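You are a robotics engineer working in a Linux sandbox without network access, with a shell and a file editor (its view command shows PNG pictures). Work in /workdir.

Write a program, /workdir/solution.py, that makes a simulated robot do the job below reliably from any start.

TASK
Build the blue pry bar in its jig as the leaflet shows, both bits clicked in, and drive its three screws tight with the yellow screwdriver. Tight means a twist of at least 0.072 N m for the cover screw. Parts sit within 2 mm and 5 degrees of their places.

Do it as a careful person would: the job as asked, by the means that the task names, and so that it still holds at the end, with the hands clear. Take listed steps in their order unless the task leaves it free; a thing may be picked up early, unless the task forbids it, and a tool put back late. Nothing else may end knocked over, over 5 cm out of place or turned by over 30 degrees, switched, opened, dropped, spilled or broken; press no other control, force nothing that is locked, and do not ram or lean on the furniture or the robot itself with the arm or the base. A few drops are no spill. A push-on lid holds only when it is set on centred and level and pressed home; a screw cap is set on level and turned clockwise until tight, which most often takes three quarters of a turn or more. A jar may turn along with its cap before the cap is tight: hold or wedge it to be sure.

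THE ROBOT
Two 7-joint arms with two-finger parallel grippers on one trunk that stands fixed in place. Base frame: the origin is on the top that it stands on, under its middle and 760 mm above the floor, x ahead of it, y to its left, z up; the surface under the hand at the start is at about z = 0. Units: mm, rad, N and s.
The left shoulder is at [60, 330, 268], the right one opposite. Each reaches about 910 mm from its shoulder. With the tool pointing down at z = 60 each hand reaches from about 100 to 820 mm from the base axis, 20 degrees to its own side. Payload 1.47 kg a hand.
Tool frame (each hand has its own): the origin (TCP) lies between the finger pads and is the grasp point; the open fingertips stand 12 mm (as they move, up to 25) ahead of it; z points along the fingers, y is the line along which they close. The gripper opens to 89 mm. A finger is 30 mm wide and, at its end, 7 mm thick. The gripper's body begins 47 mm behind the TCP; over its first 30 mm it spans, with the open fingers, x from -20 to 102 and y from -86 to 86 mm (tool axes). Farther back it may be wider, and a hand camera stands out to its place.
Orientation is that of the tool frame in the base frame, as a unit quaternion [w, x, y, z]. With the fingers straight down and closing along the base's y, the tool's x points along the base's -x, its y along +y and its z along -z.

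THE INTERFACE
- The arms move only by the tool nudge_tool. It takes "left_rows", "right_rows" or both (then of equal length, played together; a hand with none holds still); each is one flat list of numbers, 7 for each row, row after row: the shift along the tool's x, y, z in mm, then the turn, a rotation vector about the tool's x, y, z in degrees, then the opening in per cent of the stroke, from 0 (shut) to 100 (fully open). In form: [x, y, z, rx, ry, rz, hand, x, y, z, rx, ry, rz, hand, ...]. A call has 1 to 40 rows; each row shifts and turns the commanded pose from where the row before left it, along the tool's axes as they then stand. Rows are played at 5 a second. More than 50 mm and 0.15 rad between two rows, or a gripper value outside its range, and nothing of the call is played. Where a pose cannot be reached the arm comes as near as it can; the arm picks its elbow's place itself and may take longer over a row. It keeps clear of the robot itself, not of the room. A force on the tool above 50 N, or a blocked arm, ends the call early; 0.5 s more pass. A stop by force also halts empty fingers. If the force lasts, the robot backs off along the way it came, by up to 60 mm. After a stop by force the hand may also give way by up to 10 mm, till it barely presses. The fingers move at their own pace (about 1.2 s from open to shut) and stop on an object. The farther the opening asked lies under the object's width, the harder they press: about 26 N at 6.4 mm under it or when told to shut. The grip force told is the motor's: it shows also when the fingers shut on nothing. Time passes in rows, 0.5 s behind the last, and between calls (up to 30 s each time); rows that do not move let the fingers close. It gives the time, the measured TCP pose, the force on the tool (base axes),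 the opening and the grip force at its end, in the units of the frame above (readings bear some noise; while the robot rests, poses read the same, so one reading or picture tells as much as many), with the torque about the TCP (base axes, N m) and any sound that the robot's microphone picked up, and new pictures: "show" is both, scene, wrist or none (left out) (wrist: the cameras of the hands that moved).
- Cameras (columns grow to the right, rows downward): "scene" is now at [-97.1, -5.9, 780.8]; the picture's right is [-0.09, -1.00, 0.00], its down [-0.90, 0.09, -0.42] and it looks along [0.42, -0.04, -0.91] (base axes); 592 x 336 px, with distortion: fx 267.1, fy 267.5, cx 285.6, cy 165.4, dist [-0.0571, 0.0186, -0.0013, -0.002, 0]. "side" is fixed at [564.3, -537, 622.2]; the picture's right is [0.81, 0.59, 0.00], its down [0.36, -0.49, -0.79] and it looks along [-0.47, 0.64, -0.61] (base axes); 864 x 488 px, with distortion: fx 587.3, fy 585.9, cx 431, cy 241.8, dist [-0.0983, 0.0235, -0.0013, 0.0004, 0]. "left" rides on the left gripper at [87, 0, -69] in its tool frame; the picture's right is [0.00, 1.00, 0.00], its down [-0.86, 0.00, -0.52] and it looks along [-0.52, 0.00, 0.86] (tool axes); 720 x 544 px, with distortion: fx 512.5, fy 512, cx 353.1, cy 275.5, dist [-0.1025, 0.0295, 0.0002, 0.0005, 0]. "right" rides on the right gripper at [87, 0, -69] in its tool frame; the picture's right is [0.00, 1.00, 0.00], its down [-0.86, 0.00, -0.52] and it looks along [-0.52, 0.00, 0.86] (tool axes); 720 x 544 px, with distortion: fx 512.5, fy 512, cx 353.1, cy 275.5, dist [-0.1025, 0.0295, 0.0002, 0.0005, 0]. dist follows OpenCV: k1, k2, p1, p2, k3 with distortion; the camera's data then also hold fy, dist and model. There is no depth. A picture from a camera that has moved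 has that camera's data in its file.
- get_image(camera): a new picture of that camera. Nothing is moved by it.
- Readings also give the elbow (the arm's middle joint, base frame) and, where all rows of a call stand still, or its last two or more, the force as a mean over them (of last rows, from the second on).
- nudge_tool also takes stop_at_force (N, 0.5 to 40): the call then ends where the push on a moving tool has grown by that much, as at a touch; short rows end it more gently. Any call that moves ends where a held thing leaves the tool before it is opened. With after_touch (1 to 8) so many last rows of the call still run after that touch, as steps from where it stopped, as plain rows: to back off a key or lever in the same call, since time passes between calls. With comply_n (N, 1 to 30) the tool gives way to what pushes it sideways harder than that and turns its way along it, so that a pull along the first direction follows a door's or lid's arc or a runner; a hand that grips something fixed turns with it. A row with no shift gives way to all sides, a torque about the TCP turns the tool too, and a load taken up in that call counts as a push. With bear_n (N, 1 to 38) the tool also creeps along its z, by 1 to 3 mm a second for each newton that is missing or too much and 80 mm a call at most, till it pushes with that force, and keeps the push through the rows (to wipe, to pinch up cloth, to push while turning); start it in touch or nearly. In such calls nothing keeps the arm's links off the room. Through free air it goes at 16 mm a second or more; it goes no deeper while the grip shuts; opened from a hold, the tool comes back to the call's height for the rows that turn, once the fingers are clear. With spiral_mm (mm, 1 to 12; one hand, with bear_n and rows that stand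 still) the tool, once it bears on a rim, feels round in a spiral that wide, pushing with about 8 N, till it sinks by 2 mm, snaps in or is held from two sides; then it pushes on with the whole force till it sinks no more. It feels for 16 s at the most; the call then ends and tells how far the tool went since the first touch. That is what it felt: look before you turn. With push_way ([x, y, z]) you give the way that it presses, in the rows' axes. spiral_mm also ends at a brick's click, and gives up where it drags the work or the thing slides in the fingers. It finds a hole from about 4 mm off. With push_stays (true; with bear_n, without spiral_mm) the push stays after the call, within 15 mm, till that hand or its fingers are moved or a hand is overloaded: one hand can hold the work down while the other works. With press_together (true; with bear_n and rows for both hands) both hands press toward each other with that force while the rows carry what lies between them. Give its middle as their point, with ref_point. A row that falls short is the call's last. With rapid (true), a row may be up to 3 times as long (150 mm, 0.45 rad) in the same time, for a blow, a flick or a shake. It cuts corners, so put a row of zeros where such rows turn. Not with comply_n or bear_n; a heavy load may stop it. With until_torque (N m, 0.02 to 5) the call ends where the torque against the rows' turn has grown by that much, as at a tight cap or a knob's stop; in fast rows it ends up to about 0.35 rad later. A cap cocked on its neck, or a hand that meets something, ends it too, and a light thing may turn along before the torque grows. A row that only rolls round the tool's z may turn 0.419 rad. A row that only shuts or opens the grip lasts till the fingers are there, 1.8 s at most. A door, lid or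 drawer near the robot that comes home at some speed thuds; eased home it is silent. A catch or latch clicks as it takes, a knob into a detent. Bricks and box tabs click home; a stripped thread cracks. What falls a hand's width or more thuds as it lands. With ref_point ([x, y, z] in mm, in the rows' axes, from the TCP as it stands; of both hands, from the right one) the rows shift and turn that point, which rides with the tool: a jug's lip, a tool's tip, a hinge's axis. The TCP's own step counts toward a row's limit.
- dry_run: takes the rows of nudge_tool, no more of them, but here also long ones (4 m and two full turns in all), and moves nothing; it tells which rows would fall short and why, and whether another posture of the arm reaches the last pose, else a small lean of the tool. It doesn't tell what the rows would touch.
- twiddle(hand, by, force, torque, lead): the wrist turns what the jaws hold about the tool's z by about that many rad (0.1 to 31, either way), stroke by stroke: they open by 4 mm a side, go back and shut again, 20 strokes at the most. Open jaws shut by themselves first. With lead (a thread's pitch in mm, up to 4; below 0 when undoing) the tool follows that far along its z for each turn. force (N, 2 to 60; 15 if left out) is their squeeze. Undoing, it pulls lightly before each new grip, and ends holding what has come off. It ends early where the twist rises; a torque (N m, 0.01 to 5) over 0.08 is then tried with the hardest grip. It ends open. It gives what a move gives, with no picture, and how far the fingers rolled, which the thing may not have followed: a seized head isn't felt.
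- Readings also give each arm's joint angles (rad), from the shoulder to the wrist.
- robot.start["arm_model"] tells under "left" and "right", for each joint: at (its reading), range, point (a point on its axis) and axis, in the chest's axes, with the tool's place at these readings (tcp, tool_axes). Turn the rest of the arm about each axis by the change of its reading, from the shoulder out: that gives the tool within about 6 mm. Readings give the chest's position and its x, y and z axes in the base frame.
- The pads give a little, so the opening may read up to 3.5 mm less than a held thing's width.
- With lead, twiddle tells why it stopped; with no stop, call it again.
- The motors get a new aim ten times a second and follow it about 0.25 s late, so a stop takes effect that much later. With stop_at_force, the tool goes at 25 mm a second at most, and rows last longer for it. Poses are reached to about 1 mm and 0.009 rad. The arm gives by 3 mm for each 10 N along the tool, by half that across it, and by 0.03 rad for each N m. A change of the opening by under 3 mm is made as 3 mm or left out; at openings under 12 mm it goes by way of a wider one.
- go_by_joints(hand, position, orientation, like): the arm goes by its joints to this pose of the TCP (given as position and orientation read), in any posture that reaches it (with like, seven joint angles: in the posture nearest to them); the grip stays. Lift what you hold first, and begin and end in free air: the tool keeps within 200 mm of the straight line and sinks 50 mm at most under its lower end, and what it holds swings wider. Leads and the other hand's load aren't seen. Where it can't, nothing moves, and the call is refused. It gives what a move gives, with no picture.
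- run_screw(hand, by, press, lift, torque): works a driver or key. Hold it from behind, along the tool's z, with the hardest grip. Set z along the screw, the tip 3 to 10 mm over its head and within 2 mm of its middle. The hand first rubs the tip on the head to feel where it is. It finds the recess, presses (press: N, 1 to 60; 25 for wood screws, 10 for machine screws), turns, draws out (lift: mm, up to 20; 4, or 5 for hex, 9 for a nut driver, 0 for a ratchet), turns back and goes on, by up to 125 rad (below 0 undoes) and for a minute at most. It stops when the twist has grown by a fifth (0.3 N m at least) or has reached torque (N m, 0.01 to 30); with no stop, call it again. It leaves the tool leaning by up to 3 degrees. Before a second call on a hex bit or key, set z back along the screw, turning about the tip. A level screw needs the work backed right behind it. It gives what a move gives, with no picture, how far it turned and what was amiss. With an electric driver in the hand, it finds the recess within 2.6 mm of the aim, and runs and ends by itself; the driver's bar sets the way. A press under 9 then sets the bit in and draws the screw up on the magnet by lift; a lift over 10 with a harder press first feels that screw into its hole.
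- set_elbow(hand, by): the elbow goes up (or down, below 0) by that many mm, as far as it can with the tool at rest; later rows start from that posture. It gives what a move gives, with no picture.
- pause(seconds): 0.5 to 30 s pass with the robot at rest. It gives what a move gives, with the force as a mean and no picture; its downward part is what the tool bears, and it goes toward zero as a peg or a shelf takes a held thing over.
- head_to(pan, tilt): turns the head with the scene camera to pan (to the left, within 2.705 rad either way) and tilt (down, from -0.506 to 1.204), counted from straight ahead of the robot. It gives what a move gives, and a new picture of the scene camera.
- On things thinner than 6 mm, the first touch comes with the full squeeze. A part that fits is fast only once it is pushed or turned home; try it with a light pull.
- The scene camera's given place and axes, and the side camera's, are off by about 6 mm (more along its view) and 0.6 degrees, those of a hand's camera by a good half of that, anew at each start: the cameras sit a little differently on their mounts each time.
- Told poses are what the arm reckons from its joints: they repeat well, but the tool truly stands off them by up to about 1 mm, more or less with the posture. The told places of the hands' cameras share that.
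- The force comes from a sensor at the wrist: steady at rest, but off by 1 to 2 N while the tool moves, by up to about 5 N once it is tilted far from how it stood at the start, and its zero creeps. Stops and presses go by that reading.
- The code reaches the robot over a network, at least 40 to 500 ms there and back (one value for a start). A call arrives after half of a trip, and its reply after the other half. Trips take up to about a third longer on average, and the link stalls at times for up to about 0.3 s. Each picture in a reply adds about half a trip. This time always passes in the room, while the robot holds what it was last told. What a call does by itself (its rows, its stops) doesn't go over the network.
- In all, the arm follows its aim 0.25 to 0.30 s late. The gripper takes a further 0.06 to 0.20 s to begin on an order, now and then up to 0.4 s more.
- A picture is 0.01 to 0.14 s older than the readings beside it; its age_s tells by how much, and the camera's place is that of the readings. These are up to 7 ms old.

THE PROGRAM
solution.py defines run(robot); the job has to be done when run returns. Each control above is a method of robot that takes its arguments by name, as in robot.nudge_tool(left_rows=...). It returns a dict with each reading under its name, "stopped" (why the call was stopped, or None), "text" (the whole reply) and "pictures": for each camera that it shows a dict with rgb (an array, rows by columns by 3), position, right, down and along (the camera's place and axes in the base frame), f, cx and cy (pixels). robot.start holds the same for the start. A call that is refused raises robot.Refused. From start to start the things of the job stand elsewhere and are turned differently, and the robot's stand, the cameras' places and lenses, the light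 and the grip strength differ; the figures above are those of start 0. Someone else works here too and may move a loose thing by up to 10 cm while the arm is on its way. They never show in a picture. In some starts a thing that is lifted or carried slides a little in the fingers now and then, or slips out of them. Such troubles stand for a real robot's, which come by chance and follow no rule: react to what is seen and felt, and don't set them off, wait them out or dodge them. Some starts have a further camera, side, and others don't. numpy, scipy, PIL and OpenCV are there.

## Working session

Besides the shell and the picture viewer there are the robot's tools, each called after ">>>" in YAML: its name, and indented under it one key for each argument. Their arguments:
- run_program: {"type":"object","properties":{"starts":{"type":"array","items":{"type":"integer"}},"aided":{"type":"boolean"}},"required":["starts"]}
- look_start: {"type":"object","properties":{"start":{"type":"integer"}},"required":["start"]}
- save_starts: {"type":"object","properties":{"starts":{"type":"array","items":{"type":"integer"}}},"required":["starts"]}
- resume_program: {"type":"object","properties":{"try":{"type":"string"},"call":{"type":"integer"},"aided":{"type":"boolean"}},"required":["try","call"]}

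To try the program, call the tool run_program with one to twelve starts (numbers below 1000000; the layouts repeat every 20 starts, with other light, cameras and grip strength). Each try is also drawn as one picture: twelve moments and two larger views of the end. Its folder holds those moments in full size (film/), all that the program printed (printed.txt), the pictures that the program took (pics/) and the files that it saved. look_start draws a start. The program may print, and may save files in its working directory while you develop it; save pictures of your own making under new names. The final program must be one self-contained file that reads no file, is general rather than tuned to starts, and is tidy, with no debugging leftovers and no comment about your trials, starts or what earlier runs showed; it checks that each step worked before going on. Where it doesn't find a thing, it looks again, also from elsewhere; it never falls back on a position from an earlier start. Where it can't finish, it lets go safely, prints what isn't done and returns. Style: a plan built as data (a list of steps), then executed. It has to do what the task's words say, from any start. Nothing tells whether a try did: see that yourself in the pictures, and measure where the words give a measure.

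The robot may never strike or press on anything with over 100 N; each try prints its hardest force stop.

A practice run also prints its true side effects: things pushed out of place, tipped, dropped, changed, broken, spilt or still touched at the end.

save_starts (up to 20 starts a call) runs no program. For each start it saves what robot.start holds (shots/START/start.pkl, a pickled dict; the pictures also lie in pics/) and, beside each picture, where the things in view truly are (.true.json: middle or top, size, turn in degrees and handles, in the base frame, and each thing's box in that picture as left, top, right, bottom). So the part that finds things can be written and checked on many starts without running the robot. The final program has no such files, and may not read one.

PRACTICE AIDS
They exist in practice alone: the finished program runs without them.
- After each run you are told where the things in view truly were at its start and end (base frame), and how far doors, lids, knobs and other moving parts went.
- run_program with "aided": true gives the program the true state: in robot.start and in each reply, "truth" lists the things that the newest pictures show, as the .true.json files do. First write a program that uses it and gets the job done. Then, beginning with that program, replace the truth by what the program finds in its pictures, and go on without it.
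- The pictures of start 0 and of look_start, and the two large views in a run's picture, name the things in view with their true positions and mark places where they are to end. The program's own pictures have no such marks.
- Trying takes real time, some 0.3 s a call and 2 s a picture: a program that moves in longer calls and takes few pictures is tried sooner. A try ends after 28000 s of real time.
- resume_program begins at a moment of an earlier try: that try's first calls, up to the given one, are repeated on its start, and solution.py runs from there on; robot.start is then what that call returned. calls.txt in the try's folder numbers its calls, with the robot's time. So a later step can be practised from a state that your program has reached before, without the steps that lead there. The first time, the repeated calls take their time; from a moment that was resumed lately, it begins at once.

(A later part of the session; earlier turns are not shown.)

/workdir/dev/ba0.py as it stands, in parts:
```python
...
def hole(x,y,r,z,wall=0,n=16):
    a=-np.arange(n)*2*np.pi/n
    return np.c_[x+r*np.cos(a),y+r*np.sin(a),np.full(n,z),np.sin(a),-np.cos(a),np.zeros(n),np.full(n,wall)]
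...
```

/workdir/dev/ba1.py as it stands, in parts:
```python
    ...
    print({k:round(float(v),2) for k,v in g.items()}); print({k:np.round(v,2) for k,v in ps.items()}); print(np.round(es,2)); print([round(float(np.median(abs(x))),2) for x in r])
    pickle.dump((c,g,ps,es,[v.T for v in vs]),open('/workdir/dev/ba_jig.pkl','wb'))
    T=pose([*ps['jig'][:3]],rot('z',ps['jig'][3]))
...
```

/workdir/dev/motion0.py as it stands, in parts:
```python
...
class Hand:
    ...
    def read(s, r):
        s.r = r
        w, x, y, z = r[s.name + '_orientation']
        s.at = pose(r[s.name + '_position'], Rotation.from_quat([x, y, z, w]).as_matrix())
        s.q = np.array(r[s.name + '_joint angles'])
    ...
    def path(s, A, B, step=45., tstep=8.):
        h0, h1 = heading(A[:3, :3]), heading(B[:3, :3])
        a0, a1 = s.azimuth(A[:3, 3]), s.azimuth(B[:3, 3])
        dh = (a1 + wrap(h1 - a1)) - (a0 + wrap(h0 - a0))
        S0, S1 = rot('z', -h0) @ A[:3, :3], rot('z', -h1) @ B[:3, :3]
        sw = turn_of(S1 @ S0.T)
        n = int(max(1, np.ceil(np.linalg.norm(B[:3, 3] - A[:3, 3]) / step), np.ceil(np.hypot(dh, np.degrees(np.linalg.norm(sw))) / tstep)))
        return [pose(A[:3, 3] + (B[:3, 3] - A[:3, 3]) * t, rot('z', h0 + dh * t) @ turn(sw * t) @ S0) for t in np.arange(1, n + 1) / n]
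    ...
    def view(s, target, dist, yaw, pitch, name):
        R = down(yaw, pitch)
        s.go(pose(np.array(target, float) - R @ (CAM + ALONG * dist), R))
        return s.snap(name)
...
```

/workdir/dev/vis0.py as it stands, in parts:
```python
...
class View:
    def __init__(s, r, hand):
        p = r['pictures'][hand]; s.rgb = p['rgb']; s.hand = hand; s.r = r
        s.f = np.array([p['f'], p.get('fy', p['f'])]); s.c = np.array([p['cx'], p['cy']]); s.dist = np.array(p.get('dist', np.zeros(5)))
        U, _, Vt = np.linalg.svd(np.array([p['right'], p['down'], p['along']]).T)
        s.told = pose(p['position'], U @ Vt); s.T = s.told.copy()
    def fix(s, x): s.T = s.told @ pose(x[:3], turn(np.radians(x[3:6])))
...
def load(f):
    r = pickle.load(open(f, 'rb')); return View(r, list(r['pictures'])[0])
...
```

View /tmp/a.png

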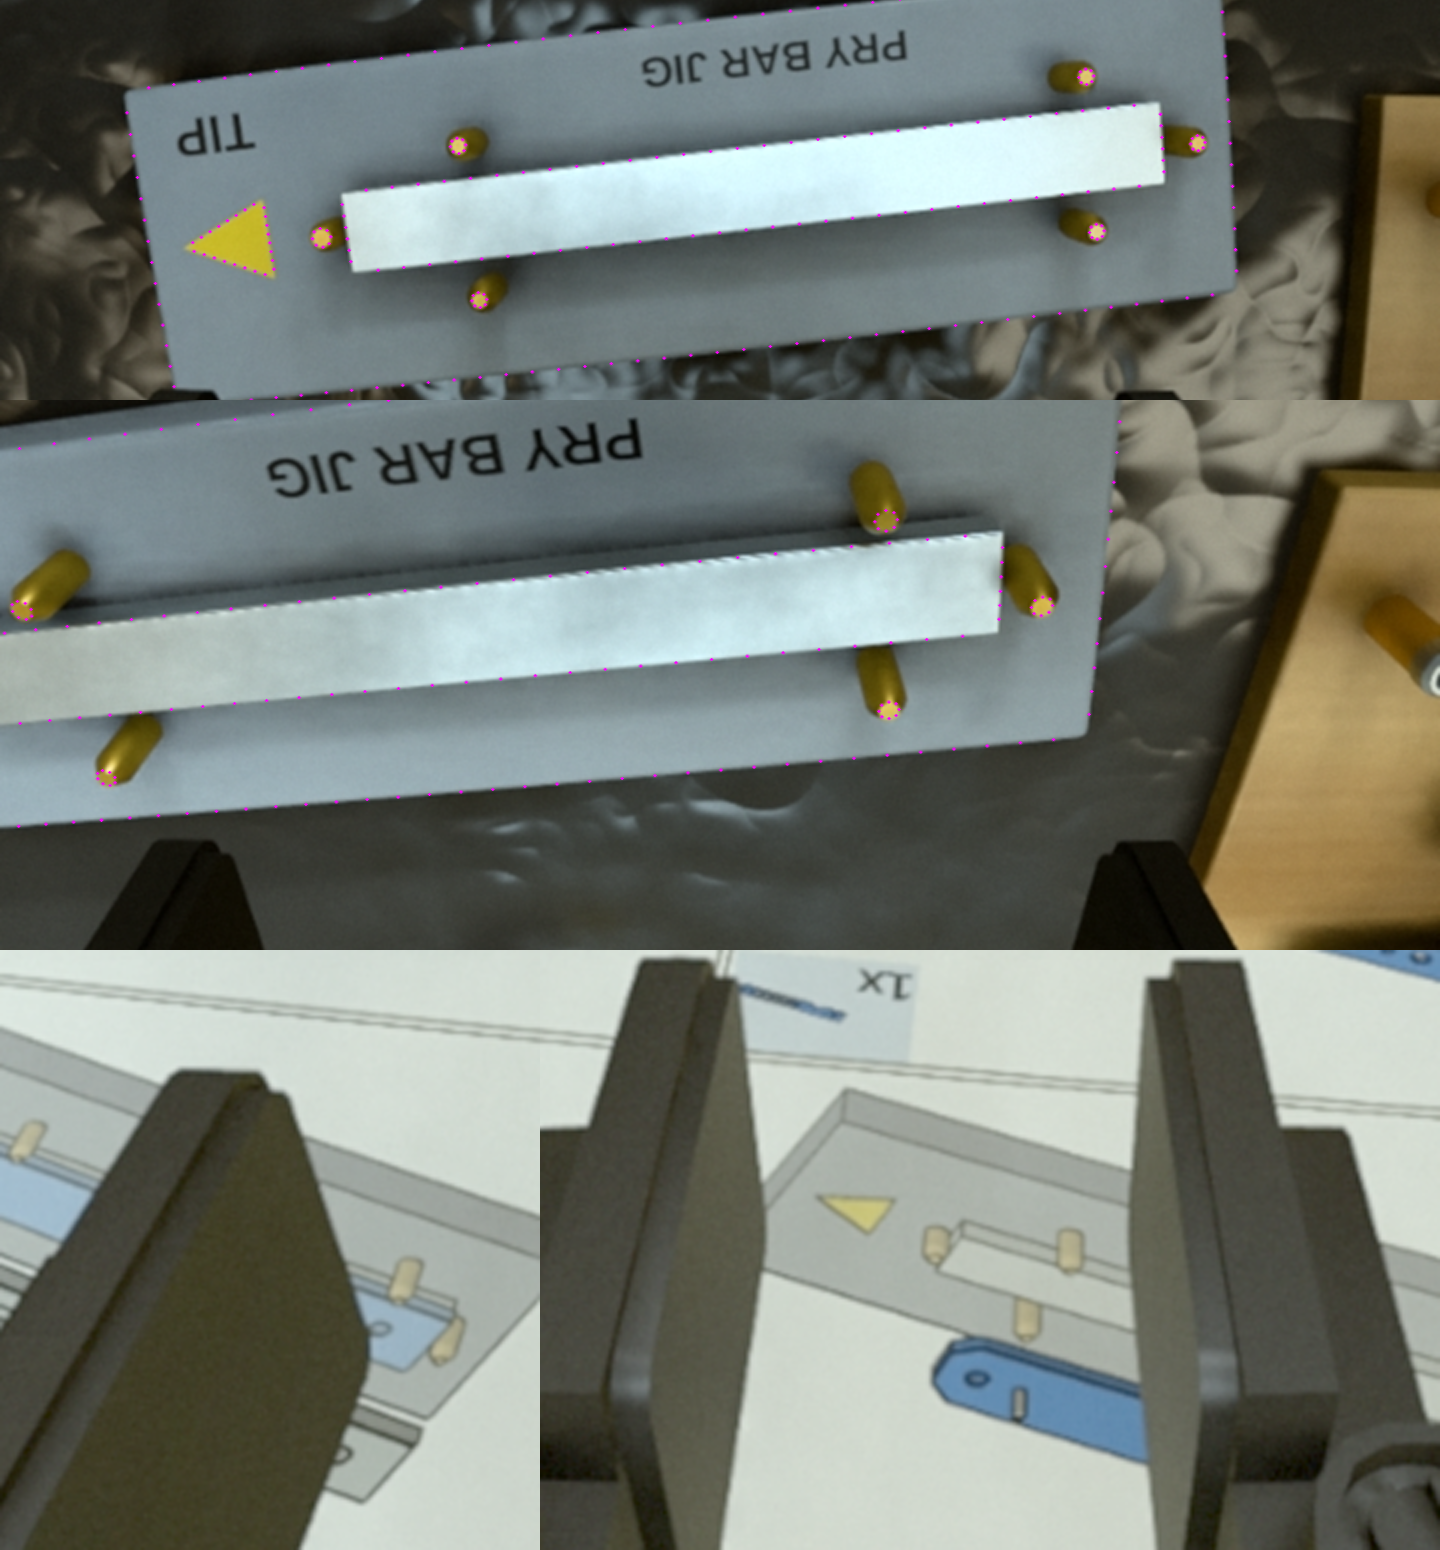

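```bash
cd /workdir
cat > dev/m_head.py <<'EOF'
import cv2
import numpy as np
from scipy.spatial import ConvexHull
from scipy.spatial.transform import Rotation


# ---------------------------------------------------------------- poses (4 x 4 matrices; mm and degrees)

def rot(axis, degrees):
    return Rotation.from_euler(axis, degrees, degrees=True).as_matrix()


def turn(vector):
    """The rotation matrix of a rotation vector in degrees."""
    return Rotation.from_rotvec(np.array(vector, float), degrees=True).as_matrix()


def turn_of(R):
    return Rotation.from_matrix(R).as_rotvec(degrees=True)


def pose(p=(0, 0, 0), R=None):
    T = np.eye(4)
    T[:3, 3] = p
    if R is not None:
        T[:3, :3] = R
    return T


def flat(x, y, z, yaw=0.):
    return pose((x, y, z), rot('z', yaw))


def inv(T):
    return pose(-T[:3, :3].T @ T[:3, 3], T[:3, :3].T)


def carry(T, points):
    return np.asarray(points, float) @ T[:3, :3].T + T[:3, 3]


def raised(T, dz):
    return pose((0, 0, dz)) @ T


def norm(v):
    return np.linalg.norm(v, axis=-1)


def unit(v):
    v = np.asarray(v, float)
    return v / np.maximum(norm(v), 1e-9)[..., None]


def wrap(degrees):
    return (degrees + 180.) % 360. - 180.


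def bearing(v):
    return float(np.degrees(np.arctan2(v[1], v[0])))


def angle(a, b):
    return float(np.degrees(np.arccos(np.clip(unit(a) @ unit(b), -1, 1))))


def steps(reach, step):
    """Evenly spaced values from -reach to reach, 0 among them."""
    n = int(np.ceil(reach / step))
    return np.arange(-n, n + 1) * float(step)


UP = np.array([0., 0., 1.])
EOF
cat > dev/m_shapes.py <<'EOF'


# ---------------------------------------------------------------- what the things look like

class Shape:
    """A thing as a camera sees it: points on its edges, convex solids that hide edges, and spots of known colour.

    An edge row holds a point, a tangent, the normals of its two faces, and whether it shows as a line when both
    faces are in view. Otherwise it shows only as an outline.
    """

    def __init__(self):
        self.edges = np.zeros((0, 13))
        self.solids = []
        self.corners = np.zeros((0, 3))
        self.spots = []

    def line(self, a, b, n1=UP, n2=UP, mark=True, step=2.):
        a, b = np.array(a, float), np.array(b, float)
        n = max(1, int(norm(b - a) / step))
        points = a + np.outer((np.arange(n) + .5) / n, b - a)
        rest = np.tile([*unit(b - a), *unit(n1), *unit(n2), mark], (n, 1))
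        self.edges = np.vstack([self.edges, np.c_[points, rest]])

    def outline(self, ring, z, wall=0., mark=True, step=2.):
        """The rim of a level face that lies on the left of the ring, with a wall that deep under it."""
        for a, b in zip(ring, [*ring[1:], ring[0]]):
            out = (b[1] - a[1], a[0] - b[0], 0) if wall else UP
            self.line((*a, z), (*b, z), UP, out, mark, step)
            if wall > 0:
                self.line((*a, z - wall), (*b, z - wall), out, -UP, False, step)

    def circle(self, x, y, z, r, n=16):
        for a in np.arange(n) * 2 * np.pi / n:
            c, s = np.cos(a), np.sin(a)
            self.edges = np.vstack([self.edges, [x + r * c, y + r * s, z, -s, c, 0, *UP, *UP, 1]])

    def solid(self, points):
        points = np.array(points, float)
        self.solids.append(np.unique(ConvexHull(points).equations.round(5), axis=0))
        self.corners = np.vstack([self.corners, points])

    def prism(self, ring, low, high):
        self.solid([(*p, z) for p in ring for z in (low, high)])

    def lathe(self, profile, place=np.eye(4), sides=24, marks=(), facets=False, step=2.):
        """A body turned about the z of place; profile is a list of (z, radius), marks the z of visible rings."""
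        a = np.arange(sides) * 2 * np.pi / sides
        rings = np.array([carry(place, np.c_[r * np.cos(a), r * np.sin(a), np.full(sides, z)]) for z, r in profile])
        faces = unit(np.cross(np.roll(rings[:-1], -1, 1) - rings[:-1], rings[1:] - rings[:-1]))
        cap = np.tile(place[:3, 2], (1, sides, 1))
        faces = np.concatenate([-cap, faces, cap])
        for i, (z, _) in enumerate(profile):
            for j in range(sides):
                self.line(rings[i, j], rings[i, (j + 1) % sides], faces[i, j], faces[i + 1, j], z in marks, step)
                if i:
                    self.line(rings[i - 1, j], rings[i, j], faces[i, j - 1], faces[i, j], facets, step)
        for i in range(len(profile) - 1):
            self.solid(rings[i:i + 2].reshape(-1, 3))

    def paint(self, colour, xs, ys, z):
        """Spots that have this colour; 'not blue' and the like for spots that do not."""
        self.spots.append((colour, np.array([(x, y, z) for x in xs for y in ys], float)))


def box(x0, x1, y0, y1):
    return [(x0, y0), (x1, y0), (x1, y1), (x0, y1)]


ALONG_X = pose(R=rot('y', 90) @ rot('z', 90))

# The three plates share one frame: x runs to the pry tip, z = 0 is the underside.
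SCREW_HOLES = (-65.5, -11.5, 70.5)
PINS = (-54.5, 60.)
POCKETS = (10., 40.)
NOTCH = [(-44.6, -11), (-44.2, -9.2), (-46, -7.7), (-44.6, -5.8), (-39.2, -4.1), (-36, -4.4), (-25.3, -11)]
NOSE = [(73.6, -11), (79.5, -6.1), (79.5, 6.1), (73.6, 11)]


def blue_plate(cover):
    s = Shape()
    ring = [(-79.5, -11), *NOTCH, *NOSE, (-79.5, 11)]
    s.outline(ring, 3, wall=3, mark=False)
    s.prism(box(-79.5, 79.5, 0, 11) if cover else box(-79.5, 73.6, -4, 11), 0, 3)
    for x in SCREW_HOLES:
        s.circle(x, 0, 3, 2.9 if cover else 2.35)
    s.paint('blue', np.arange(-74, 71, 12), [7.5], 3)
    s.paint('blue', [-74, -62, -50, *np.arange(-20, 71, 12)], [-7.5], 3)
    s.paint('not blue', [-40, -36], [-8.5], 3)
    s.paint('not blue', np.arange(-70, 71, 20), [-16, 16], 3)
    s.paint('not blue', [-84, 84], [-6, 0, 6], 3)
    s.paint('not blue' if cover else 'blue', np.arange(0, 51, 10), [0], 3)
    if cover:
        s.solids.clear()
        for part in (box(-79.5, -4.6, -4, 11), box(-25, 73.6, -11, -4.8), box(-5, 73.6, 4.8, 11), box(54.6, 79.5, -6, 6)):
            s.prism(part, 0, 3)
        s.outline(box(-4.6, 54.6, -4.8, 4.8)[::-1], 3, wall=-3)
        for x in PINS:
            s.circle(x, 0, 3, 2., 12)
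    else:
        for x in PINS:
            s.lathe([(3, 1.5), (12, 1.5), (15, .8)], pose((x, 0, 0)), sides=12)
    return s


def core():
    s = Shape()
    ring = [(-79.4, -11), *NOTCH, (87.1, -11), (87.1, 11), (-79.4, 11)]
    s.outline(ring, 6, wall=6, mark=False)
    s.edges = s.edges[s.edges[:, 0] < 87]
    s.line((87.1, -11, 6), (87.1, 11, 6))
    s.line((106.5, -10.7, 1), (106.5, 10.7, 1))
    for y in (-1, 1):
        s.line((87.1, 11 * y, 6), (106.5, 10.7 * y, 1), UP, (0, y, 0), False)
    s.prism(box(-79.4, 87.1, -4, 11), 0, 6)
    s.prism(box(-25, 87.1, -11, 0), 0, 6)
    s.solid([(x, y, z) for x, h in ((87.1, 6), (106.5, 1)) for y in (-10.7, 10.7) for z in (0, h)])
    for x in SCREW_HOLES:
        s.circle(x, 0, 6, 2.9)
    for x in PINS:
        s.circle(x, 0, 6, 2., 12)
    for x, colour in zip(POCKETS, ('red', 'green')):
        s.outline(box(x - 14, x + 14, -4.3, 4.3)[::-1], 6, wall=-4, mark=False)
        for y in (-7.6, 7.6):
            s.circle(x, y, 6, 1.9, 12)
        s.paint(colour, [x], [-7.6, 7.6], 6)
    s.paint('grey', [-74, -48, -30, -20, 25, 65, 80], [-2, 7], 6)
    return s


def clip():
    """Its origin is under its pin hole."""
    s = Shape()
    back = [(-17.9, 1.2), (4.7, 1.2), (9., 5.8), (26.5, 5.8), (32.3, 1.3), (35., 2.8)]
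    for (x0, z0), (x1, z1) in zip(back, back[1:]):
        top = (z0 - z1, 0, x1 - x0)
        s.solid([(x, y, z - d) for x, z in ((x0, z0), (x1, z1)) for y in (-5.9, 5.9) for d in (0, 1.2)])
        s.line((x0, -5.9, z0), (x0, 5.9, z0), top, top, step=1.5)
        for y in (-5.9, 5.9):
            s.line((x0, y, z0), (x1, y, z1), top, (0, y, 0), step=1.5)
    s.line((35, -5.9, 2.8), (35, 5.9, 2.8), step=1.5)
    s.circle(-11, 0, 1.2, 2.95)
    s.circle(0, 0, 1.2, 2., 12)
    s.paint('gold', [-16, -5.5, 3], [-4, 4], 1.2)
    s.paint('gold', [12, 18, 24], [-3.5, 0, 3.5], 5.8)
    s.paint('not gold', [-12, 0, 12, 24], [-9, 9], 1.2)
    return s


def bit(colour):
    """Its origin is the middle of its axis; x runs to its tip."""
    s = Shape()
    s.lathe([(-12.4, 3.2), (-11.8, 3.67), (-5.7, 3.67), (-.4, 3.67)], ALONG_X, 6, (-12.4, -5.7, -.4), True, 1.)
    if colour == 'red':
        s.solid([(x, y, z * h) for x, h in ((0, 2.4), (12.5, .4)) for y in (-2.2, 2.2) for z in (-1, 1)])
        s.line((12.5, -2.9, .4), (12.5, 2.9, .4), step=1.)
        for y in (-2.95, 2.95):
            s.line((0, y, 0), (12.5, y, .4), step=1.)
    else:
        s.lathe([(0, 2.95), (7.8, 2.95), (12.5, .4)], ALONG_X, step=1.)
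    s.paint(colour, [-4.4, -3, -1.7], [-2, 0, 2], 2.8)
    s.paint('not ' + colour, [-9, 3], [-2, 0, 2], 2.8)
    s.paint('grey', [-10, -8, 2, 4, 6, 8, 10], [0], 2.4)
    return s


def screw():
    """Its origin is the end of its shank; z runs to its head."""
    s = Shape()
    s.lathe([(11, 4.45), (14.2, 4.45), (15.3, 4.1), (16, 3.4)], marks=(16,), step=1.)
    s.lathe([(0, 2.), (.7, 2.4), (11, 2.4)], step=1.)
    return s


def jig():
    """Its origin is on the bench under its middle; x runs the way its arrow points."""
    s = Shape()
    s.outline(box(-109.7, 109.7, -32.8, 32.8), 16, wall=16, mark=False, step=3.)
    s.edges = s.edges[s.edges[:, 2] > 1]
    s.outline(box(-92.7, 65.8, -7.85, 7.85), 22.2, wall=-6)
    s.outline([(84.2, -8.05), (102.2, 0), (84.2, 8.05)], 16, step=1.5)
    s.prism(box(-110, 110, -33, 33), 0, 16)
    s.prism(box(-92.7, 65.8, -7.85, 7.85), 16, 22)
    for x, y, top, r in [(x, y, 29.3, 1.4) for x, y in (*box(-75.9, 40.1, -14.5, 14.5), (-96.4, 0))] + [(69.5, 0, 25.6, 1.8)]:
        s.lathe([(16, 3), (top - 3.5, 3), (top, r)], pose((x, y, 0)), sides=12, marks=(top,), step=3.)
    s.paint('yellow', [88, 92], [-2.5, 0, 2.5], 16)
    s.paint('not yellow', [88, 96], [-12, 12], 16)
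    s.paint('grey', np.arange(-100, 101, 25), [-28, 26], 16)
    return s


def screwdriver():
    """Its origin is the middle of its butt; x runs to its tip."""
    s = Shape()
    handle = [(0, 7), (2.5, 12), (8, 15.3), (17, 16.3), (45, 16.3), (65, 14.6), (80, 12.6), (88, 12.4), (96, 13), (101, 12), (104, 8)]
    s.lathe(handle, ALONG_X, marks=(17, 80), step=3.)
    s.lathe([(104, 2.5), (191, 2.5), (199, 2.5), (204, .6)], ALONG_X, sides=16, marks=(191,))
    s.paint('yellow', [7, 13, 85, 92, 99], [-7, 0, 7], 10)
    s.paint('not yellow', [25, 40, 55, 70, 112], [-7, 7], 10)
    return s


def finger_reach(gap):
    """How far the fingertips stand ahead of the TCP at this opening."""
    return float(np.interp(gap, [0, 20, 32, 45, 67, 89], [25, 25.2, 24.8, 23.6, 19.3, 12]))


def fingers(gap):
    """Both fingers in the tool frame, with the edges that show as their outline in the hand's own camera."""
    s = Shape()
    tip = finger_reach(gap)
    for side in (-1, 1):
        pad, inner, outer = side * gap / 2, side * (gap / 2 + 2), side * (gap / 2 + 7)
        s.prism(box(-15.5, 15.5, pad, outer + side * .5), -60, tip + .5)
        s.prism(box(-12, 12, pad, outer + side * 9), -60, tip - 12)
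    return s


SHAPES = {'jig': jig(), 'screwdriver': screwdriver(), 'back plate': blue_plate(False), 'core': core(),
          'cover plate': blue_plate(True), 'clip': clip(), 'red bit': bit('red'), 'green bit': bit('green'),
          'screw': screw()}
EOF
cat > dev/m_vision.py <<'EOF'


# ---------------------------------------------------------------- fitting shapes to pictures

def moved(T, x):
    """T shifted by x[:3] and turned by x[3:], both along its own axes."""
    return T @ pose(x[:3], turn(x[3:6]))


def pick(image, uv):
    """The image's values at these pixel places."""
    grid = uv.reshape(-1, uv.shape[-2], 2).astype(np.float32)
    rows = [cv2.remap(image, g[..., 0], g[..., 1], cv2.INTER_LINEAR) for g in np.array_split(grid, 1 + len(grid) // 30000)]
    return np.concatenate(rows).reshape(uv.shape[:-1] + image.shape[2:])


class View:
    """One picture of a hand's camera, with the poses of the camera and of the tool."""

    def __init__(self, picture, tool, mount, gap):
        self.rgb, self.tool, self.gap = picture['rgb'], tool, gap
        self.camera = tool @ mount
        self.focus = np.array([picture['f'], picture.get('fy', picture['f'])], float)
        self.centre = np.array([picture['cx'], picture['cy']], float)
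        self.dist = np.array(picture.get('dist', np.zeros(5)), float)
        self.size = np.array(self.rgb.shape[1::-1])
        self.smooth = cv2.GaussianBlur(self.rgb.astype(np.float32), (0, 0), .7)
        self.blinds = [(fingers(gap), tool)]
        self.cache = {}

    def project(self, points, camera=None):
        q = carry(inv(self.camera if camera is None else camera), points)
        x, y = (np.clip(q[..., i] / np.maximum(q[..., 2], 1e-3), -1.5, 1.5) for i in (0, 1))
        k1, k2, p1, p2, k3 = self.dist
        r = x * x + y * y
        g = 1 + r * (k1 + r * (k2 + r * k3))
        bent = np.stack([x * g + 2 * p1 * x * y + p2 * (r + 2 * x * x), y * g + p1 * (r + 2 * y * y) + 2 * p2 * x * y], -1)
        return bent * self.focus + self.centre

    def sees(self, points, others=(), slack=.35):
        """Which points lie in the picture with neither a finger nor one of the other (shape, pose) before them."""
        uv = self.project(points)
        seen = ((uv > 4) & (uv < self.size - 5)).all(-1)
        for shape, T in [*self.blinds, *others]:
            start, eye = carry(inv(T), points), carry(inv(T), self.camera[:3, 3])
            for planes in shape.solids:
                height = start @ planes[:, :3].T + planes[:, 3]
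                rate = eye @ planes[:, :3].T + planes[:, 3] - height
                cross = -(height + slack) / np.where(abs(rate) < 1e-9, 1e-9, rate)
                enter = np.where(rate <= -1e-9, cross, 0).max(1).clip(0)
                leave = np.where(rate > -1e-9, cross, 1).min(1)
                seen &= leave <= enter
        return seen

    def edges(self, shape, T, others=()):
        """The points and tangents, in the shape's frame, of the edges that show when it stands at T."""
        e = shape.edges
        sight = unit(carry(inv(T), self.camera[:3, 3]) - e[:, :3])
        a, b = (sight * e[:, 6:9]).sum(1) > 0, (sight * e[:, 9:12]).sum(1) > 0
        e = e[((a != b) | (a & b & (e[:, 12] > 0))) & (abs((sight * e[:, 3:6]).sum(1)) < .97)]
        if len(e):
            e = e[self.sees(carry(T, e[:, :3]), [(shape, T), *others])]
        return e[:, :3], e[:, 3:6]

    def normals(self, T, points, tangents):
        uv = self.project(carry(T, points))
        along = unit(self.project(carry(T, points + .1 * tangents)) - uv)
        return uv, np.c_[-along[:, 1], along[:, 0]]

    def seek(self, uv, normals, reach):
        """How far along each normal the picture's nearest strong edge lies, and how strong it is."""
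        s = steps(reach + 1, .5)
        line = uv[:, None] + normals[:, None] * s[None, :, None]
        across = np.c_[normals[:, 1], -normals[:, 0]][:, None]
        profile = sum(pick(self.smooth, line + k * across) for k in (-1, 0, 1)) / 3
        slope = norm(profile[:, 2:] - profile[:, :-2]) / np.sqrt(profile[:, 1:-1].mean(2) + 20) * 11
        peak = (slope[:, 1:-1] >= slope[:, :-2]) & (slope[:, 1:-1] > slope[:, 2:])
        worth = peak * np.sqrt(slope[:, 1:-1]) * np.exp(-.6 * (s[2:-2] / reach) ** 2)
        i, n = worth.argmax(1) + 1, np.arange(len(uv))
        a, b, c = slope[n, i - 1], slope[n, i], slope[n, i + 1]
        return s[i + 1] + (.25 * (a - c) / np.minimum(a - 2 * b + c, -1e-6)).clip(-.5, .5), b * peak.any(1)

    def edge_maps(self, spread):
        """For eight ways that an edge may face, how clearly there is one within so many pixels (0 to 1)."""
        if spread not in self.cache:
            self.cache[spread] = edge_maps(self.smooth, spread)
        return self.cache[spread]

    def search(self, shape, T, offsets, spread, others=()):
        """Of the poses that these offsets make of T, the one whose edges match best, and its score."""
        points, tangents = self.edges(shape, T, others)
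        if len(points) < 8:
            return T, 0.
        keep = np.unique(np.linspace(0, len(points) - 1, 160).astype(int))
        points, tangents = points[keep], tangents[keep]
        way = facing(self.normals(T, points, tangents)[1])
        offsets = np.array(offsets, float)
        shifted = np.einsum('kij,nj->kni', turn(offsets[:, 3:]), points) + offsets[:, None, :3]
        uv = np.rint(self.project(carry(T, shifted))).astype(int).clip(0, self.size - 1)
        score = self.edge_maps(spread)[way, uv[..., 1], uv[..., 0]].mean(1)
        return moved(T, offsets[score.argmax()]), float(score.max())


def facing(normals):
    return np.rint(np.arctan2(normals[:, 1], normals[:, 0]) / np.pi * 8).astype(int) % 8


def edge_maps(image, spread):
    gx, gy = (cv2.Sobel(image, cv2.CV_32F, *d, scale=1 / 8) for d in ((1, 0), (0, 1)))
    gain = 121 / (image.mean(2) + 20)
    xx, xy, yy = ((a * b).sum(2) * gain for a, b in ((gx, gx), (gx, gy), (gy, gy)))
    strength = np.sqrt(xx + yy) + 1e-6
    crest = (strength / cv2.dilate(strength, np.ones((3, 3), np.uint8))) ** 2
    level = strength ** 2 / (strength ** 2 + 9 ** 2) * crest
    maps = []
    for a in np.arange(8) * np.pi / 8:
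        agree = ((xx - yy) * np.cos(2 * a) + 2 * xy * np.sin(2 * a)) / strength ** 2
        m = (level * agree.clip(0) ** 2).astype(np.float32)
        if spread:
            disc = cv2.getStructuringElement(cv2.MORPH_ELLIPSE, (2 * spread + 1,) * 2)
            m = cv2.GaussianBlur(cv2.dilate(m, disc), (0, 0), .5 * spread)
        maps.append(m)
    return np.array(maps)


def offsets(*ranges):
    """All combinations of (reach, step) along x, y, z and about x, y, z; None stands for no change."""
    axes = [steps(*r) if r else [0.] for r in ranges]
    return np.stack(np.meshgrid(*axes, indexing='ij'), -1).reshape(-1, 6)


def solve(residuals, x, sigma, width, rounds=4):
    """Robust Gauss-Newton with a prior of zero mean and these standard deviations on x."""
    for _ in range(rounds):
        r = residuals(x)
        J = np.array([(residuals(x + 1e-3 * d) - r) / 1e-3 for d in np.eye(len(x))]).T
        w = 1 / (1 + (r / width) ** 2) ** 2 / (3 * width) ** 2
        H = J.T @ (J * w[:, None]) + np.diag(sigma ** -2.)
        x = x - np.linalg.solve(H, J.T @ (w * r) + x / sigma ** 2)
    return x


def matches(view, shape, T, reach, others=()):
    """Edge points of the shape at T with the places and normals of the picture's edges next to them."""
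    points, tangents = view.edges(shape, T, others)
    if not len(points):
        return points, np.zeros((0, 2)), np.zeros((0, 2)), np.zeros(0)
    uv, normals = view.normals(T, points, tangents)
    away, strength = view.seek(uv, normals, reach)
    found = strength > 7
    return points[found], (uv + normals * away[:, None])[found], normals[found], np.where(found, away, np.inf)


def refine(view, shape, T, sigma, others=(), reaches=(4, 3, 2, 2), start=None):
    """The pose near T that fits the picture best, and the share of its edges that are found there."""
    x = np.zeros(6)
    if start is not None:
        D = inv(T) @ start
        x = np.r_[D[:3, 3], turn_of(D[:3, :3])]
    for reach in reaches:
        points, uv, normals, _ = matches(view, shape, moved(T, x), reach, others)
        if len(points) < 8:
            return T, 0.
        x = solve(lambda x: ((view.project(carry(moved(T, x), points)) - uv) * normals).sum(1),
                  x, np.array(sigma, float), max(.7, reach / 2.5))
    away = matches(view, shape, moved(T, x), 2, others)[3]
    return moved(T, x), float((abs(away) < 1).sum() / (len(away) + 5))
EOF
cat > dev/tools.py <<'EOF'
import pickle,glob,os,sys,json,time
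D='/workdir/dev/'
for m in ['m_head','m_shapes','m_vision','m_find','m_motion','m_job']:
    if os.path.exists(D+m+'.py'): exec(compile(open(D+m+'.py').read(),D+m+'.py','exec'))
MOUNT0=pose((87,0,-69),rot('y',-31.17)@rot('z',90))
def told(p):
    U,_,Vt=np.linalg.svd(np.array([p['right'],p['down'],p['along']]).T); return pose(p['position'],U@Vt)
def oldview(f,cam=None,gap=88.9):
    r=pickle.load(open(f,'rb')); p=list(r['pictures'].values())[0]
    v=View(p,told(p)@inv(MOUNT0),MOUNT0,gap)
    if cam is not None: v.camera=cam
    return v
def overlay(v,items,scale=2,crop=None,gamma=1):
    im=cv2.resize((255*(v.rgb/255.)**gamma).astype(np.uint8),None,fx=scale,fy=scale,interpolation=cv2.INTER_CUBIC); allu=[]
    for k,(S,T) in enumerate(items):
        P,Tn=v.edges(S,T,[o for j,o in enumerate(items) if j!=k])
        if not len(P): continue
        uv,n=v.normals(T,P,Tn); a,st=v.seek(uv,n,2)
        for u,ok in zip(uv,(abs(a)<1)&(st>7)):
            cv2.circle(im,tuple(int(x) for x in np.round(((u+.5)*scale-.5)*16)),18,(0,255,0) if ok else (255,0,255),-1,cv2.LINE_AA,4)
        allu.append(uv)
    if crop is not None and allu:
        u=np.vstack(allu)*scale; c=(u.min(0)+u.max(0))/2; w,h=crop
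        x0=int(np.clip(c[0]-w/2,0,max(0,im.shape[1]-w))); y0=int(np.clip(c[1]-h/2,0,max(0,im.shape[0]-h))); im=im[y0:y0+h,x0:x0+w]
    return im
def tile(ims,cols,f='/tmp/a.png'):
    h=max(i.shape[0] for i in ims); w=max(i.shape[1] for i in ims); m=np.zeros((h*((len(ims)+cols-1)//cols),w*cols,3),np.uint8)
    for k,i in enumerate(ims): m[k//cols*h:k//cols*h+i.shape[0],k%cols*w:k%cols*w+i.shape[1]]=i
    cv2.imwrite(f,m[:,:,::-1])
def label(im,t):
    im=np.ascontiguousarray(im); cv2.putText(im,t,(4,14),0,.5,(255,255,255),1,cv2.LINE_AA); return im
def show(T): return '[%s | %s]'%(' '.join('%.2f'%x for x in T[:3,3]),' '.join('%.2f'%x for x in Rotation.from_matrix(T[:3,:3]).as_euler('xyz',degrees=True)))
EOF
cat > /tmp/t.py <<'EOF'
exec(open('/workdir/dev/tools.py').read())
c,g,ps,es,Ts=pickle.load(open(D+'ba_tray.pkl','rb'))
vs=[oldview(f,T) for f,T in zip(sorted(glob.glob('/workdir/runs/005_start5/tray*.pkl')),Ts)]
things={'clip':flat(212.3,147,16,-90),'red bit':flat(212.3,84.7,19.2,-90),'green bit':flat(212.3,54,19.2,90),'screw':flat(212.3,20.5,10,0),'core':flat(296.1,77.7,16,-90),'back plate':flat(254.3,69.8,16,-90)}
ims=[]
for n,T in things.items():
    for i in (6,7,8,9,10,12,13,15,18):
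        t0=time.time()
        T1,q=refine(vs[i],SHAPES[n],T,(2,2,.05,.1,.1,3),reaches=(3,2,2))
        if q>0: print(n,i,show(T1),'q %.2f'%q,'%.2fs'%(time.time()-t0))
        if i in (7,13,18 if n=='screw' else 10) and n not in('core','back plate') and q>0: ims.append(overlay(vs[i],[(SHAPES[n],T1)],4,(480,320)))
tile(ims,3)
EOF
python3 /tmp/t.py
```

```text
clip 6 [211.59 147.28 16.00 | -0.00 -0.00 -90.76] q 0.63 0.01s
clip 7 [211.78 146.99 16.00 | 0.00 -0.01 -90.00] q 0.66 0.01s
clip 9 [212.31 147.03 16.00 | 0.00 -0.00 -90.37] q 0.71 0.01s
clip 10 [212.15 147.56 16.00 | -0.00 0.00 -90.49] q 0.69 0.01s
clip 12 [212.87 147.31 16.00 | 0.00 0.00 -90.44] q 0.60 0.01s
clip 13 [212.47 147.36 16.00 | 0.00 0.00 -90.57] q 0.68 0.01s
clip 15 [212.25 147.42 16.00 | -0.00 -0.00 -89.71] q 0.88 0.01s
red bit 6 [211.74 84.79 19.20 | 0.00 -0.00 -90.16] q 0.43 0.01s
red bit 7 [211.77 84.72 19.20 | 0.00 -0.00 -88.94] q 0.74 0.01s
red bit 8 [211.69 84.45 19.20 | 0.00 0.00 -89.12] q 0.59 0.01s
red bit 9 [212.33 85.00 19.20 | -0.00 -0.00 -90.20] q 0.74 0.01s
red bit 10 [212.04 85.43 19.20 | 0.00 -0.00 -89.51] q 0.77 0.01s
red bit 12 [212.63 85.25 19.20 | 0.00 -0.00 -90.97] q 0.78 0.01s
red bit 13 [212.33 85.39 19.20 | -0.00 0.00 -90.20] q 0.68 0.01s
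red bit 15 [211.86 85.06 19.20 | -0.00 -0.00 -90.88] q 0.83 0.01s
red bit 18 [212.11 85.13 19.20 | -0.00 0.00 -89.78] q 0.77 0.01s
green bit 6 [211.34 53.99 19.20 | -0.00 -0.00 90.14] q 0.74 0.01s
green bit 7 [211.63 53.88 19.20 | -0.00 -0.00 90.15] q 0.72 0.01s
green bit 8 [211.60 53.55 19.20 | 0.00 -0.00 90.19] q 0.74 0.01s
green bit 9 [212.30 53.76 19.20 | 0.00 -0.00 89.80] q 0.70 0.01s
green bit 10 [211.90 54.25 19.20 | -0.00 0.00 90.84] q 0.76 0.01s
green bit 12 [212.54 53.92 19.20 | -0.00 -0.00 89.91] q 0.86 0.01s
green bit 13 [212.28 53.85 19.20 | 0.00 0.00 89.67] q 0.78 0.01s
green bit 15 [211.89 53.98 19.20 | 0.00 -0.00 89.48] q 0.78 0.01s
green bit 18 [212.13 53.47 19.20 | 0.00 -0.00 89.90] q 0.76 0.01s
screw 7 [211.92 20.43 10.00 | 0.00 0.00 0.02] q 0.40 0.01s
screw 8 [212.00 20.34 10.00 | 0.00 0.00 -0.05] q 0.43 0.01s
screw 9 [212.63 20.57 10.00 | -0.00 0.00 0.02] q 0.54 0.01s
screw 10 [212.17 20.23 10.00 | 0.00 0.00 0.01] q 0.48 0.01s
screw 12 [212.14 20.16 10.00 | 0.00 -0.00 -0.01] q 0.44 0.01s
screw 13 [211.96 19.93 10.00 | 0.00 -0.00 0.01] q 0.43 0.01s
screw 15 [211.86 20.56 10.00 | -0.00 -0.00 -0.00] q 0.39 0.01s
screw 18 [212.30 20.41 10.00 | -0.00 0.00 0.02] q 0.47 0.01s
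core 6 [295.93 77.64 16.00 | 0.01 0.00 -89.95] q 0.90 0.01s
core 7 [295.92 77.71 16.00 | 0.02 -0.00 -89.98] q 0.92 0.01s
core 8 [295.83 77.65 16.00 | 0.01 -0.01 -89.90] q 0.93 0.01s
core 9 [296.09 77.72 16.00 | -0.00 0.00 -90.04] q 0.93 0.01s
core 10 [295.91 77.72 16.00 | 0.01 -0.01 -90.04] q 0.94 0.01s
core 12 [296.22 77.67 16.00 | 0.00 -0.02 -90.03] q 0.89 0.01s
core 13 [296.13 77.80 16.00 | -0.00 -0.01 -89.99] q 0.90 0.01s
core 15 [296.16 77.72 16.00 | -0.00 -0.00 -89.99] q 0.81 0.01s
core 18 [296.05 77.63 16.00 | -0.00 -0.00 -90.09] q 0.91 0.01s
back plate 6 [254.98 69.83 16.00 | 0.00 -0.00 -89.90] q 0.51 0.01s
back plate 7 [254.72 70.09 16.00 | 0.00 0.00 -90.01] q 0.49 0.01s
back plate 8 [254.61 69.87 16.00 | -0.00 0.00 -89.98] q 0.55 0.01s
back plate 9 [254.34 69.77 16.00 | 0.00 -0.00 -90.04] q 0.90 0.01s
back plate 10 [254.28 69.73 16.00 | 0.01 -0.01 -90.11] q 0.80 0.01s
back plate 12 [254.13 69.49 16.00 | -0.00 -0.01 -90.11] q 0.86 0.01s
back plate 13 [254.29 69.71 16.00 | 0.00 -0.00 -90.09] q 0.87 0.01s
back plate 15 [253.66 69.93 16.00 | -0.00 0.00 -90.13] q 0.74 0.01s
back plate 18 [254.33 69.95 16.00 | -0.00 0.01 -89.99] q 0.70 0.01s
```

```bash
cd /workdir; python3 - <<'EOF'
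s=open('dev/m_shapes.py').read()
s=s.replace('''    def outline(self, ring, z, wall=0., mark=True, step=2.):
        """The rim of a level face that lies on the left of the ring, with a wall that deep under it."""
        for a, b in zip(ring, [*ring[1:], ring[0]]):
            out = (b[1] - a[1], a[0] - b[0], 0) if wall else UP
            self.line((*a, z), (*b, z), UP, out, mark, step)
            if wall > 0:
                self.line((*a, z - wall), (*b, z - wall), out, -UP, False, step)
''','''    def outline(self, ring, z, mark=False, step=2.):
        """The rim of a level face that lies on the left of the ring."""
        for a, b in zip(ring, [*ring[1:], ring[0]]):
            out = np.array([b[1] - a[1], a[0] - b[0], 0.])
            self.line((*a, z), (*b, z), UP, unit(out) - .03 * UP, mark, step)
''')
s=s.replace(", wall=3, mark=False)",")").replace(", wall=-3)",", mark=True)").replace(", wall=6, mark=False)",")").replace(", wall=-4, mark=False)",")").replace(", wall=16, mark=False, step=3.)",", step=3.)").replace("    s.edges = s.edges[s.edges[:, 2] > 1]\n","").replace("22.2, wall=-6)","22.2, mark=True)").replace("(84.2, 8.05)], 16, step=1.5)","(84.2, 8.05)], 16, mark=True, step=1.5)")
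open('dev/m_shapes.py','w').write(s)
EOF
cat > dev/m_motion.py <<'EOF'


# ---------------------------------------------------------------- moving a hand

class Trouble(Exception):
    """A step did not work."""


FLIP = np.diag([1., -1., -1.])
SHOULDERS = {'left': np.array([60., 330., 268.]), 'right': np.array([60., -330., 268.])}
MOUNT = pose((87, 0, -69), rot('y', -31.17) @ rot('z', 90))
STROKE = 88.9


def pointing_down(yaw, lean=0.):
    """Tool axes with the camera toward yaw; lean swings the fingers away from the camera's side."""
    return rot('z', yaw) @ rot('y', lean) @ FLIP


def heading(R):
    """The yaw of pointing_down that is nearest to these tool axes."""
    _, _, z, w = Rotation.from_matrix(R @ FLIP).as_quat()
    return wrap(np.degrees(2 * np.arctan2(z, w)))


class Hand:
    """One arm. Rows count from the commanded pose, which is not told, so it is kept here as aim."""

    def __init__(self, robot, name):
        self.robot, self.name, self.shoulder = robot, name, SHOULDERS[name]
        self.side = 1 if name == 'left' else -1
        self.mount, self.opening, self.sightings = MOUNT, STROKE, []
        self.read(robot.start)
        self.aim, self.doubt = self.at, .1

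    def read(self, reply):
        w, x, y, z = reply[self.name + '_orientation']
        self.at = pose(reply[self.name + '_position'], Rotation.from_quat([x, y, z, w]).as_matrix())
        self.gap = reply[self.name + '_finger_gap']
        self.force = np.array(reply[self.name + '_wrist_force'])
        self.joints = np.array(reply[self.name + '_joint angles'])
        self.reply = reply

    def radius(self, p):
        return float(norm((p - self.shoulder)[:2]))

    def twist(self, T):
        """How far the camera's side is turned from pointing away from the shoulder."""
        return wrap(heading(T[:3, :3]) - bearing(T[:3, 3] - self.shoulder))

    def posture(self, T):
        """Joint angles near those that reach T with the elbow up."""
        out = T[:3, 3] - 247 * T[:3, 2] - self.shoulder
        r, z = norm(out[:2]) - 76, out[2]
        d = np.clip(np.hypot(r, z), 150, 640)
        lift = np.pi / 2 - np.arctan2(z, r) - np.arccos((297.7 ** 2 + d * d - 351.2 ** 2) / (2 * 297.7 * d)) - .177
        bend = np.arccos((d * d - 297.7 ** 2 - 351.2 ** 2) / (2 * 297.7 * 351.2)) + .4
        roll = np.radians(np.clip(self.twist(T), -170, 170))
        return [float(a) for a in (-self.side * np.radians(bearing(out)), lift, 0, bend, 0, np.pi - lift - bend, self.side * roll)]

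    def path(self, A, B, step=45., swing=8.):
        """Poses on the straight way from A to B, turning the way round that the wrist allows."""
        ends = [bearing(T[:3, 3] - self.shoulder) + self.twist(T) for T in (A, B)]
        first, last = (rot('z', -h) @ T[:3, :3] for h, T in zip(ends, (A, B)))
        tilt, shift = turn_of(last @ first.T), B[:3, 3] - A[:3, 3]
        n = int(np.ceil(max(1, norm(shift) / step, (abs(ends[1] - ends[0]) + norm(tilt)) / swing)))
        return [pose(A[:3, 3] + shift * t, rot('z', ends[0] + (ends[1] - ends[0]) * t) @ turn(tilt * t) @ first)
                for t in np.arange(1, n + 1) / n]

    def rows(self, start, poses):
        rows = []
        for T in poses:
            D = inv(start) @ T
            rows += [*D[:3, 3], *turn_of(D[:3, :3]), 100 * self.opening / STROKE]
            start = T
        return {self.name + '_rows': [float(v) for v in rows]}

    def play(self, poses, free=True, **options):
        """Plays up to 40 poses and says whether the last was reached; free means that nothing is touched."""
        start, goal = self.aim, poses[-1]
        self.read(self.robot.nudge_tool(**self.rows(start, poses), **options))
        miss = self.at[:3, 3] - goal[:3, 3]
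        twisted = turn_of(self.at[:3, :3] @ goal[:3, :3].T)
        if self.reply['stopped'] or 'out of reach' in self.reply['text']:
            way = unit(goal[:3, 3] - start[:3, 3])
            on_line = pose(goal[:3, 3] + way * (miss @ way), goal[:3, :3])
            straight = norm(on_line[:3, 3] - self.at[:3, 3]) < 1.5 and norm(twisted) < 1
            self.aim, self.doubt = (on_line if straight else self.at), .3
            return False
        self.aim = goal
        travel = norm(goal[:3, 3] - start[:3, 3])
        if free and travel > 1:
            self.doubt += (.0015 * travel) ** 2
            gain = self.doubt / (self.doubt + .15)
            self.doubt *= 1 - gain
            self.aim = pose(goal[:3, 3] + gain * miss, turn(.25 * twisted) @ goal[:3, :3])
        return True

    def go(self, *goals, step=45., swing=8., **options):
        """Goes through these poses in straight lines."""
        poses = []
        for goal in goals:
            poses += self.path(poses[-1] if poses else self.aim, goal, step, swing)
        poses.append(poses[-1])
        while poses:
            part, poses = poses[:40], poses[40:]
            if not self.play(part, **({} if poses else options)):
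                raise Trouble(f'the {self.name} hand stopped short: {self.reply["stopped"] or "out of reach"}')

    def swing_to(self, T):
        """Goes to T by the joints, elbow up; for high, free air only."""
        x, y, z, w = Rotation.from_matrix(T[:3, :3]).as_quat()
        self.read(self.robot.go_by_joints(hand=self.name, position=[float(v) for v in T[:3, 3]],
                                          orientation=[float(v) for v in (w, x, y, z)], like=self.posture(T)))
        self.aim, self.doubt = self.at, .3

    def grip(self, opening, **options):
        self.opening = opening
        self.play([self.aim] * 2, **options)

    def view(self):
        return View(self.reply['pictures'][self.name], self.at, self.mount, self.gap)

    def look(self, *goals):
        self.go(*goals or [self.aim], show='wrist')
        return self.view()
EOF
cat > dev/logwrap.py <<'EOF'


# ---- dev logging
import pickle as _pk
class _Log:
    def __init__(s, robot):
        s._r = robot; s.start = robot.start; s.Refused = robot.Refused; s.n = 0; s.f = open('replies.txt', 'w')
    def __getattr__(s, name):
        fn = getattr(s._r, name)
        def call(**kw):
            s.n += 1
            brief = {k: (v if 'rows' not in k else '%d rows, last %s' % (len(v) // 7, np.round(v[-7:], 1).tolist())) for k, v in kw.items()}
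            s.f.write('#%d %s %s\n' % (s.n, name, brief))
            try:
                r = fn(**kw)
            except s.Refused as e:
                s.f.write('REFUSED %s\n' % e); s.f.flush(); raise
            s.f.write(r['text'] + '\n'); s.f.flush()
            if r.get('pictures'):
                d = dict(r); d['pictures'] = {c: dict(p, rgb=cv2.imencode('.png', p['rgb'])[1]) for c, p in r['pictures'].items()}
                d['mounts'] = {h.name: h.mount for h in _HANDS}
                _pk.dump(d, open('v%03d.pkl' % s.n, 'wb'))
            if 'truth' in r: s.truth = r['truth'] or s.truth
            return r
        return call
_HANDS = []
_init0 = Hand.__init__
def _init(self, *a):
    _init0(self, *a); _HANDS.append(self)
Hand.__init__ = _init
_run0 = run
def run(robot):
    r = _Log(robot); r.truth = robot.start.get('truth')
    globals()['LOG'] = r
    _run0(r)
EOF
cat > dev/x_collect.py <<'EOF'


def run(robot):
    L, R = Hand(robot, 'left'), Hand(robot, 'right')
    T = {t['name']: t for t in robot.start['truth']}
    pickle_truth = robot.start['truth']
    import json; json.dump(pickle_truth, open('truth.json', 'w'))
    def park(h): return pose(h.shoulder * [1, 1, 0] + [78, 290 * h.side, 330], pointing_down(75 * h.side))
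    def over(y): return pose((330, y, 340), pointing_down(180, 25))
    for h in (L, R):
        h.go(raised(h.aim, max(0, 340 - h.aim[2, 3])))
    L.swing_to(park(L))
    R.swing_to(over(-60))
    R.look(over(-60)); R.look(over(-230))
    c = np.array(T['pry bar core']['centre'])
    for yaw in (90, 0, -90):
        R.look(pose((c[0] - 10, c[1], 125), pointing_down(yaw)))
    R.go(pose((300, -100, 250), pointing_down(0)), park(R))
    L.swing_to(over(190))
    L.look(over(190)); L.look(over(20))
    c = np.array(T['pry bar jig']['centre'])
    for yaw in (-140, -50, 40):
        try: L.look(pose((max(c[0], 200), max(c[1], -240), 140), pointing_down(yaw)))
        except Trouble as e: print(e, L.reply['text'][-300:])
EOF
cat > dev/build.sh <<'EOF'
#!/bin/bash
# usage: build.sh [-l] files...   (-l adds the dev logging wrapper)
cd /workdir/dev
if [ "$1" = "-l" ]; then shift; L=logwrap.py; fi
cat m_head.py m_shapes.py m_vision.py $(ls m_find.py 2>/dev/null) m_motion.py "$@" $L > ../solution.py
python3 -c "import ast;ast.parse(open('/workdir/solution.py').read())"
EOF
chmod +x dev/build.sh; dev/build.sh -l x_collect.py
```

```text
(no output)
```

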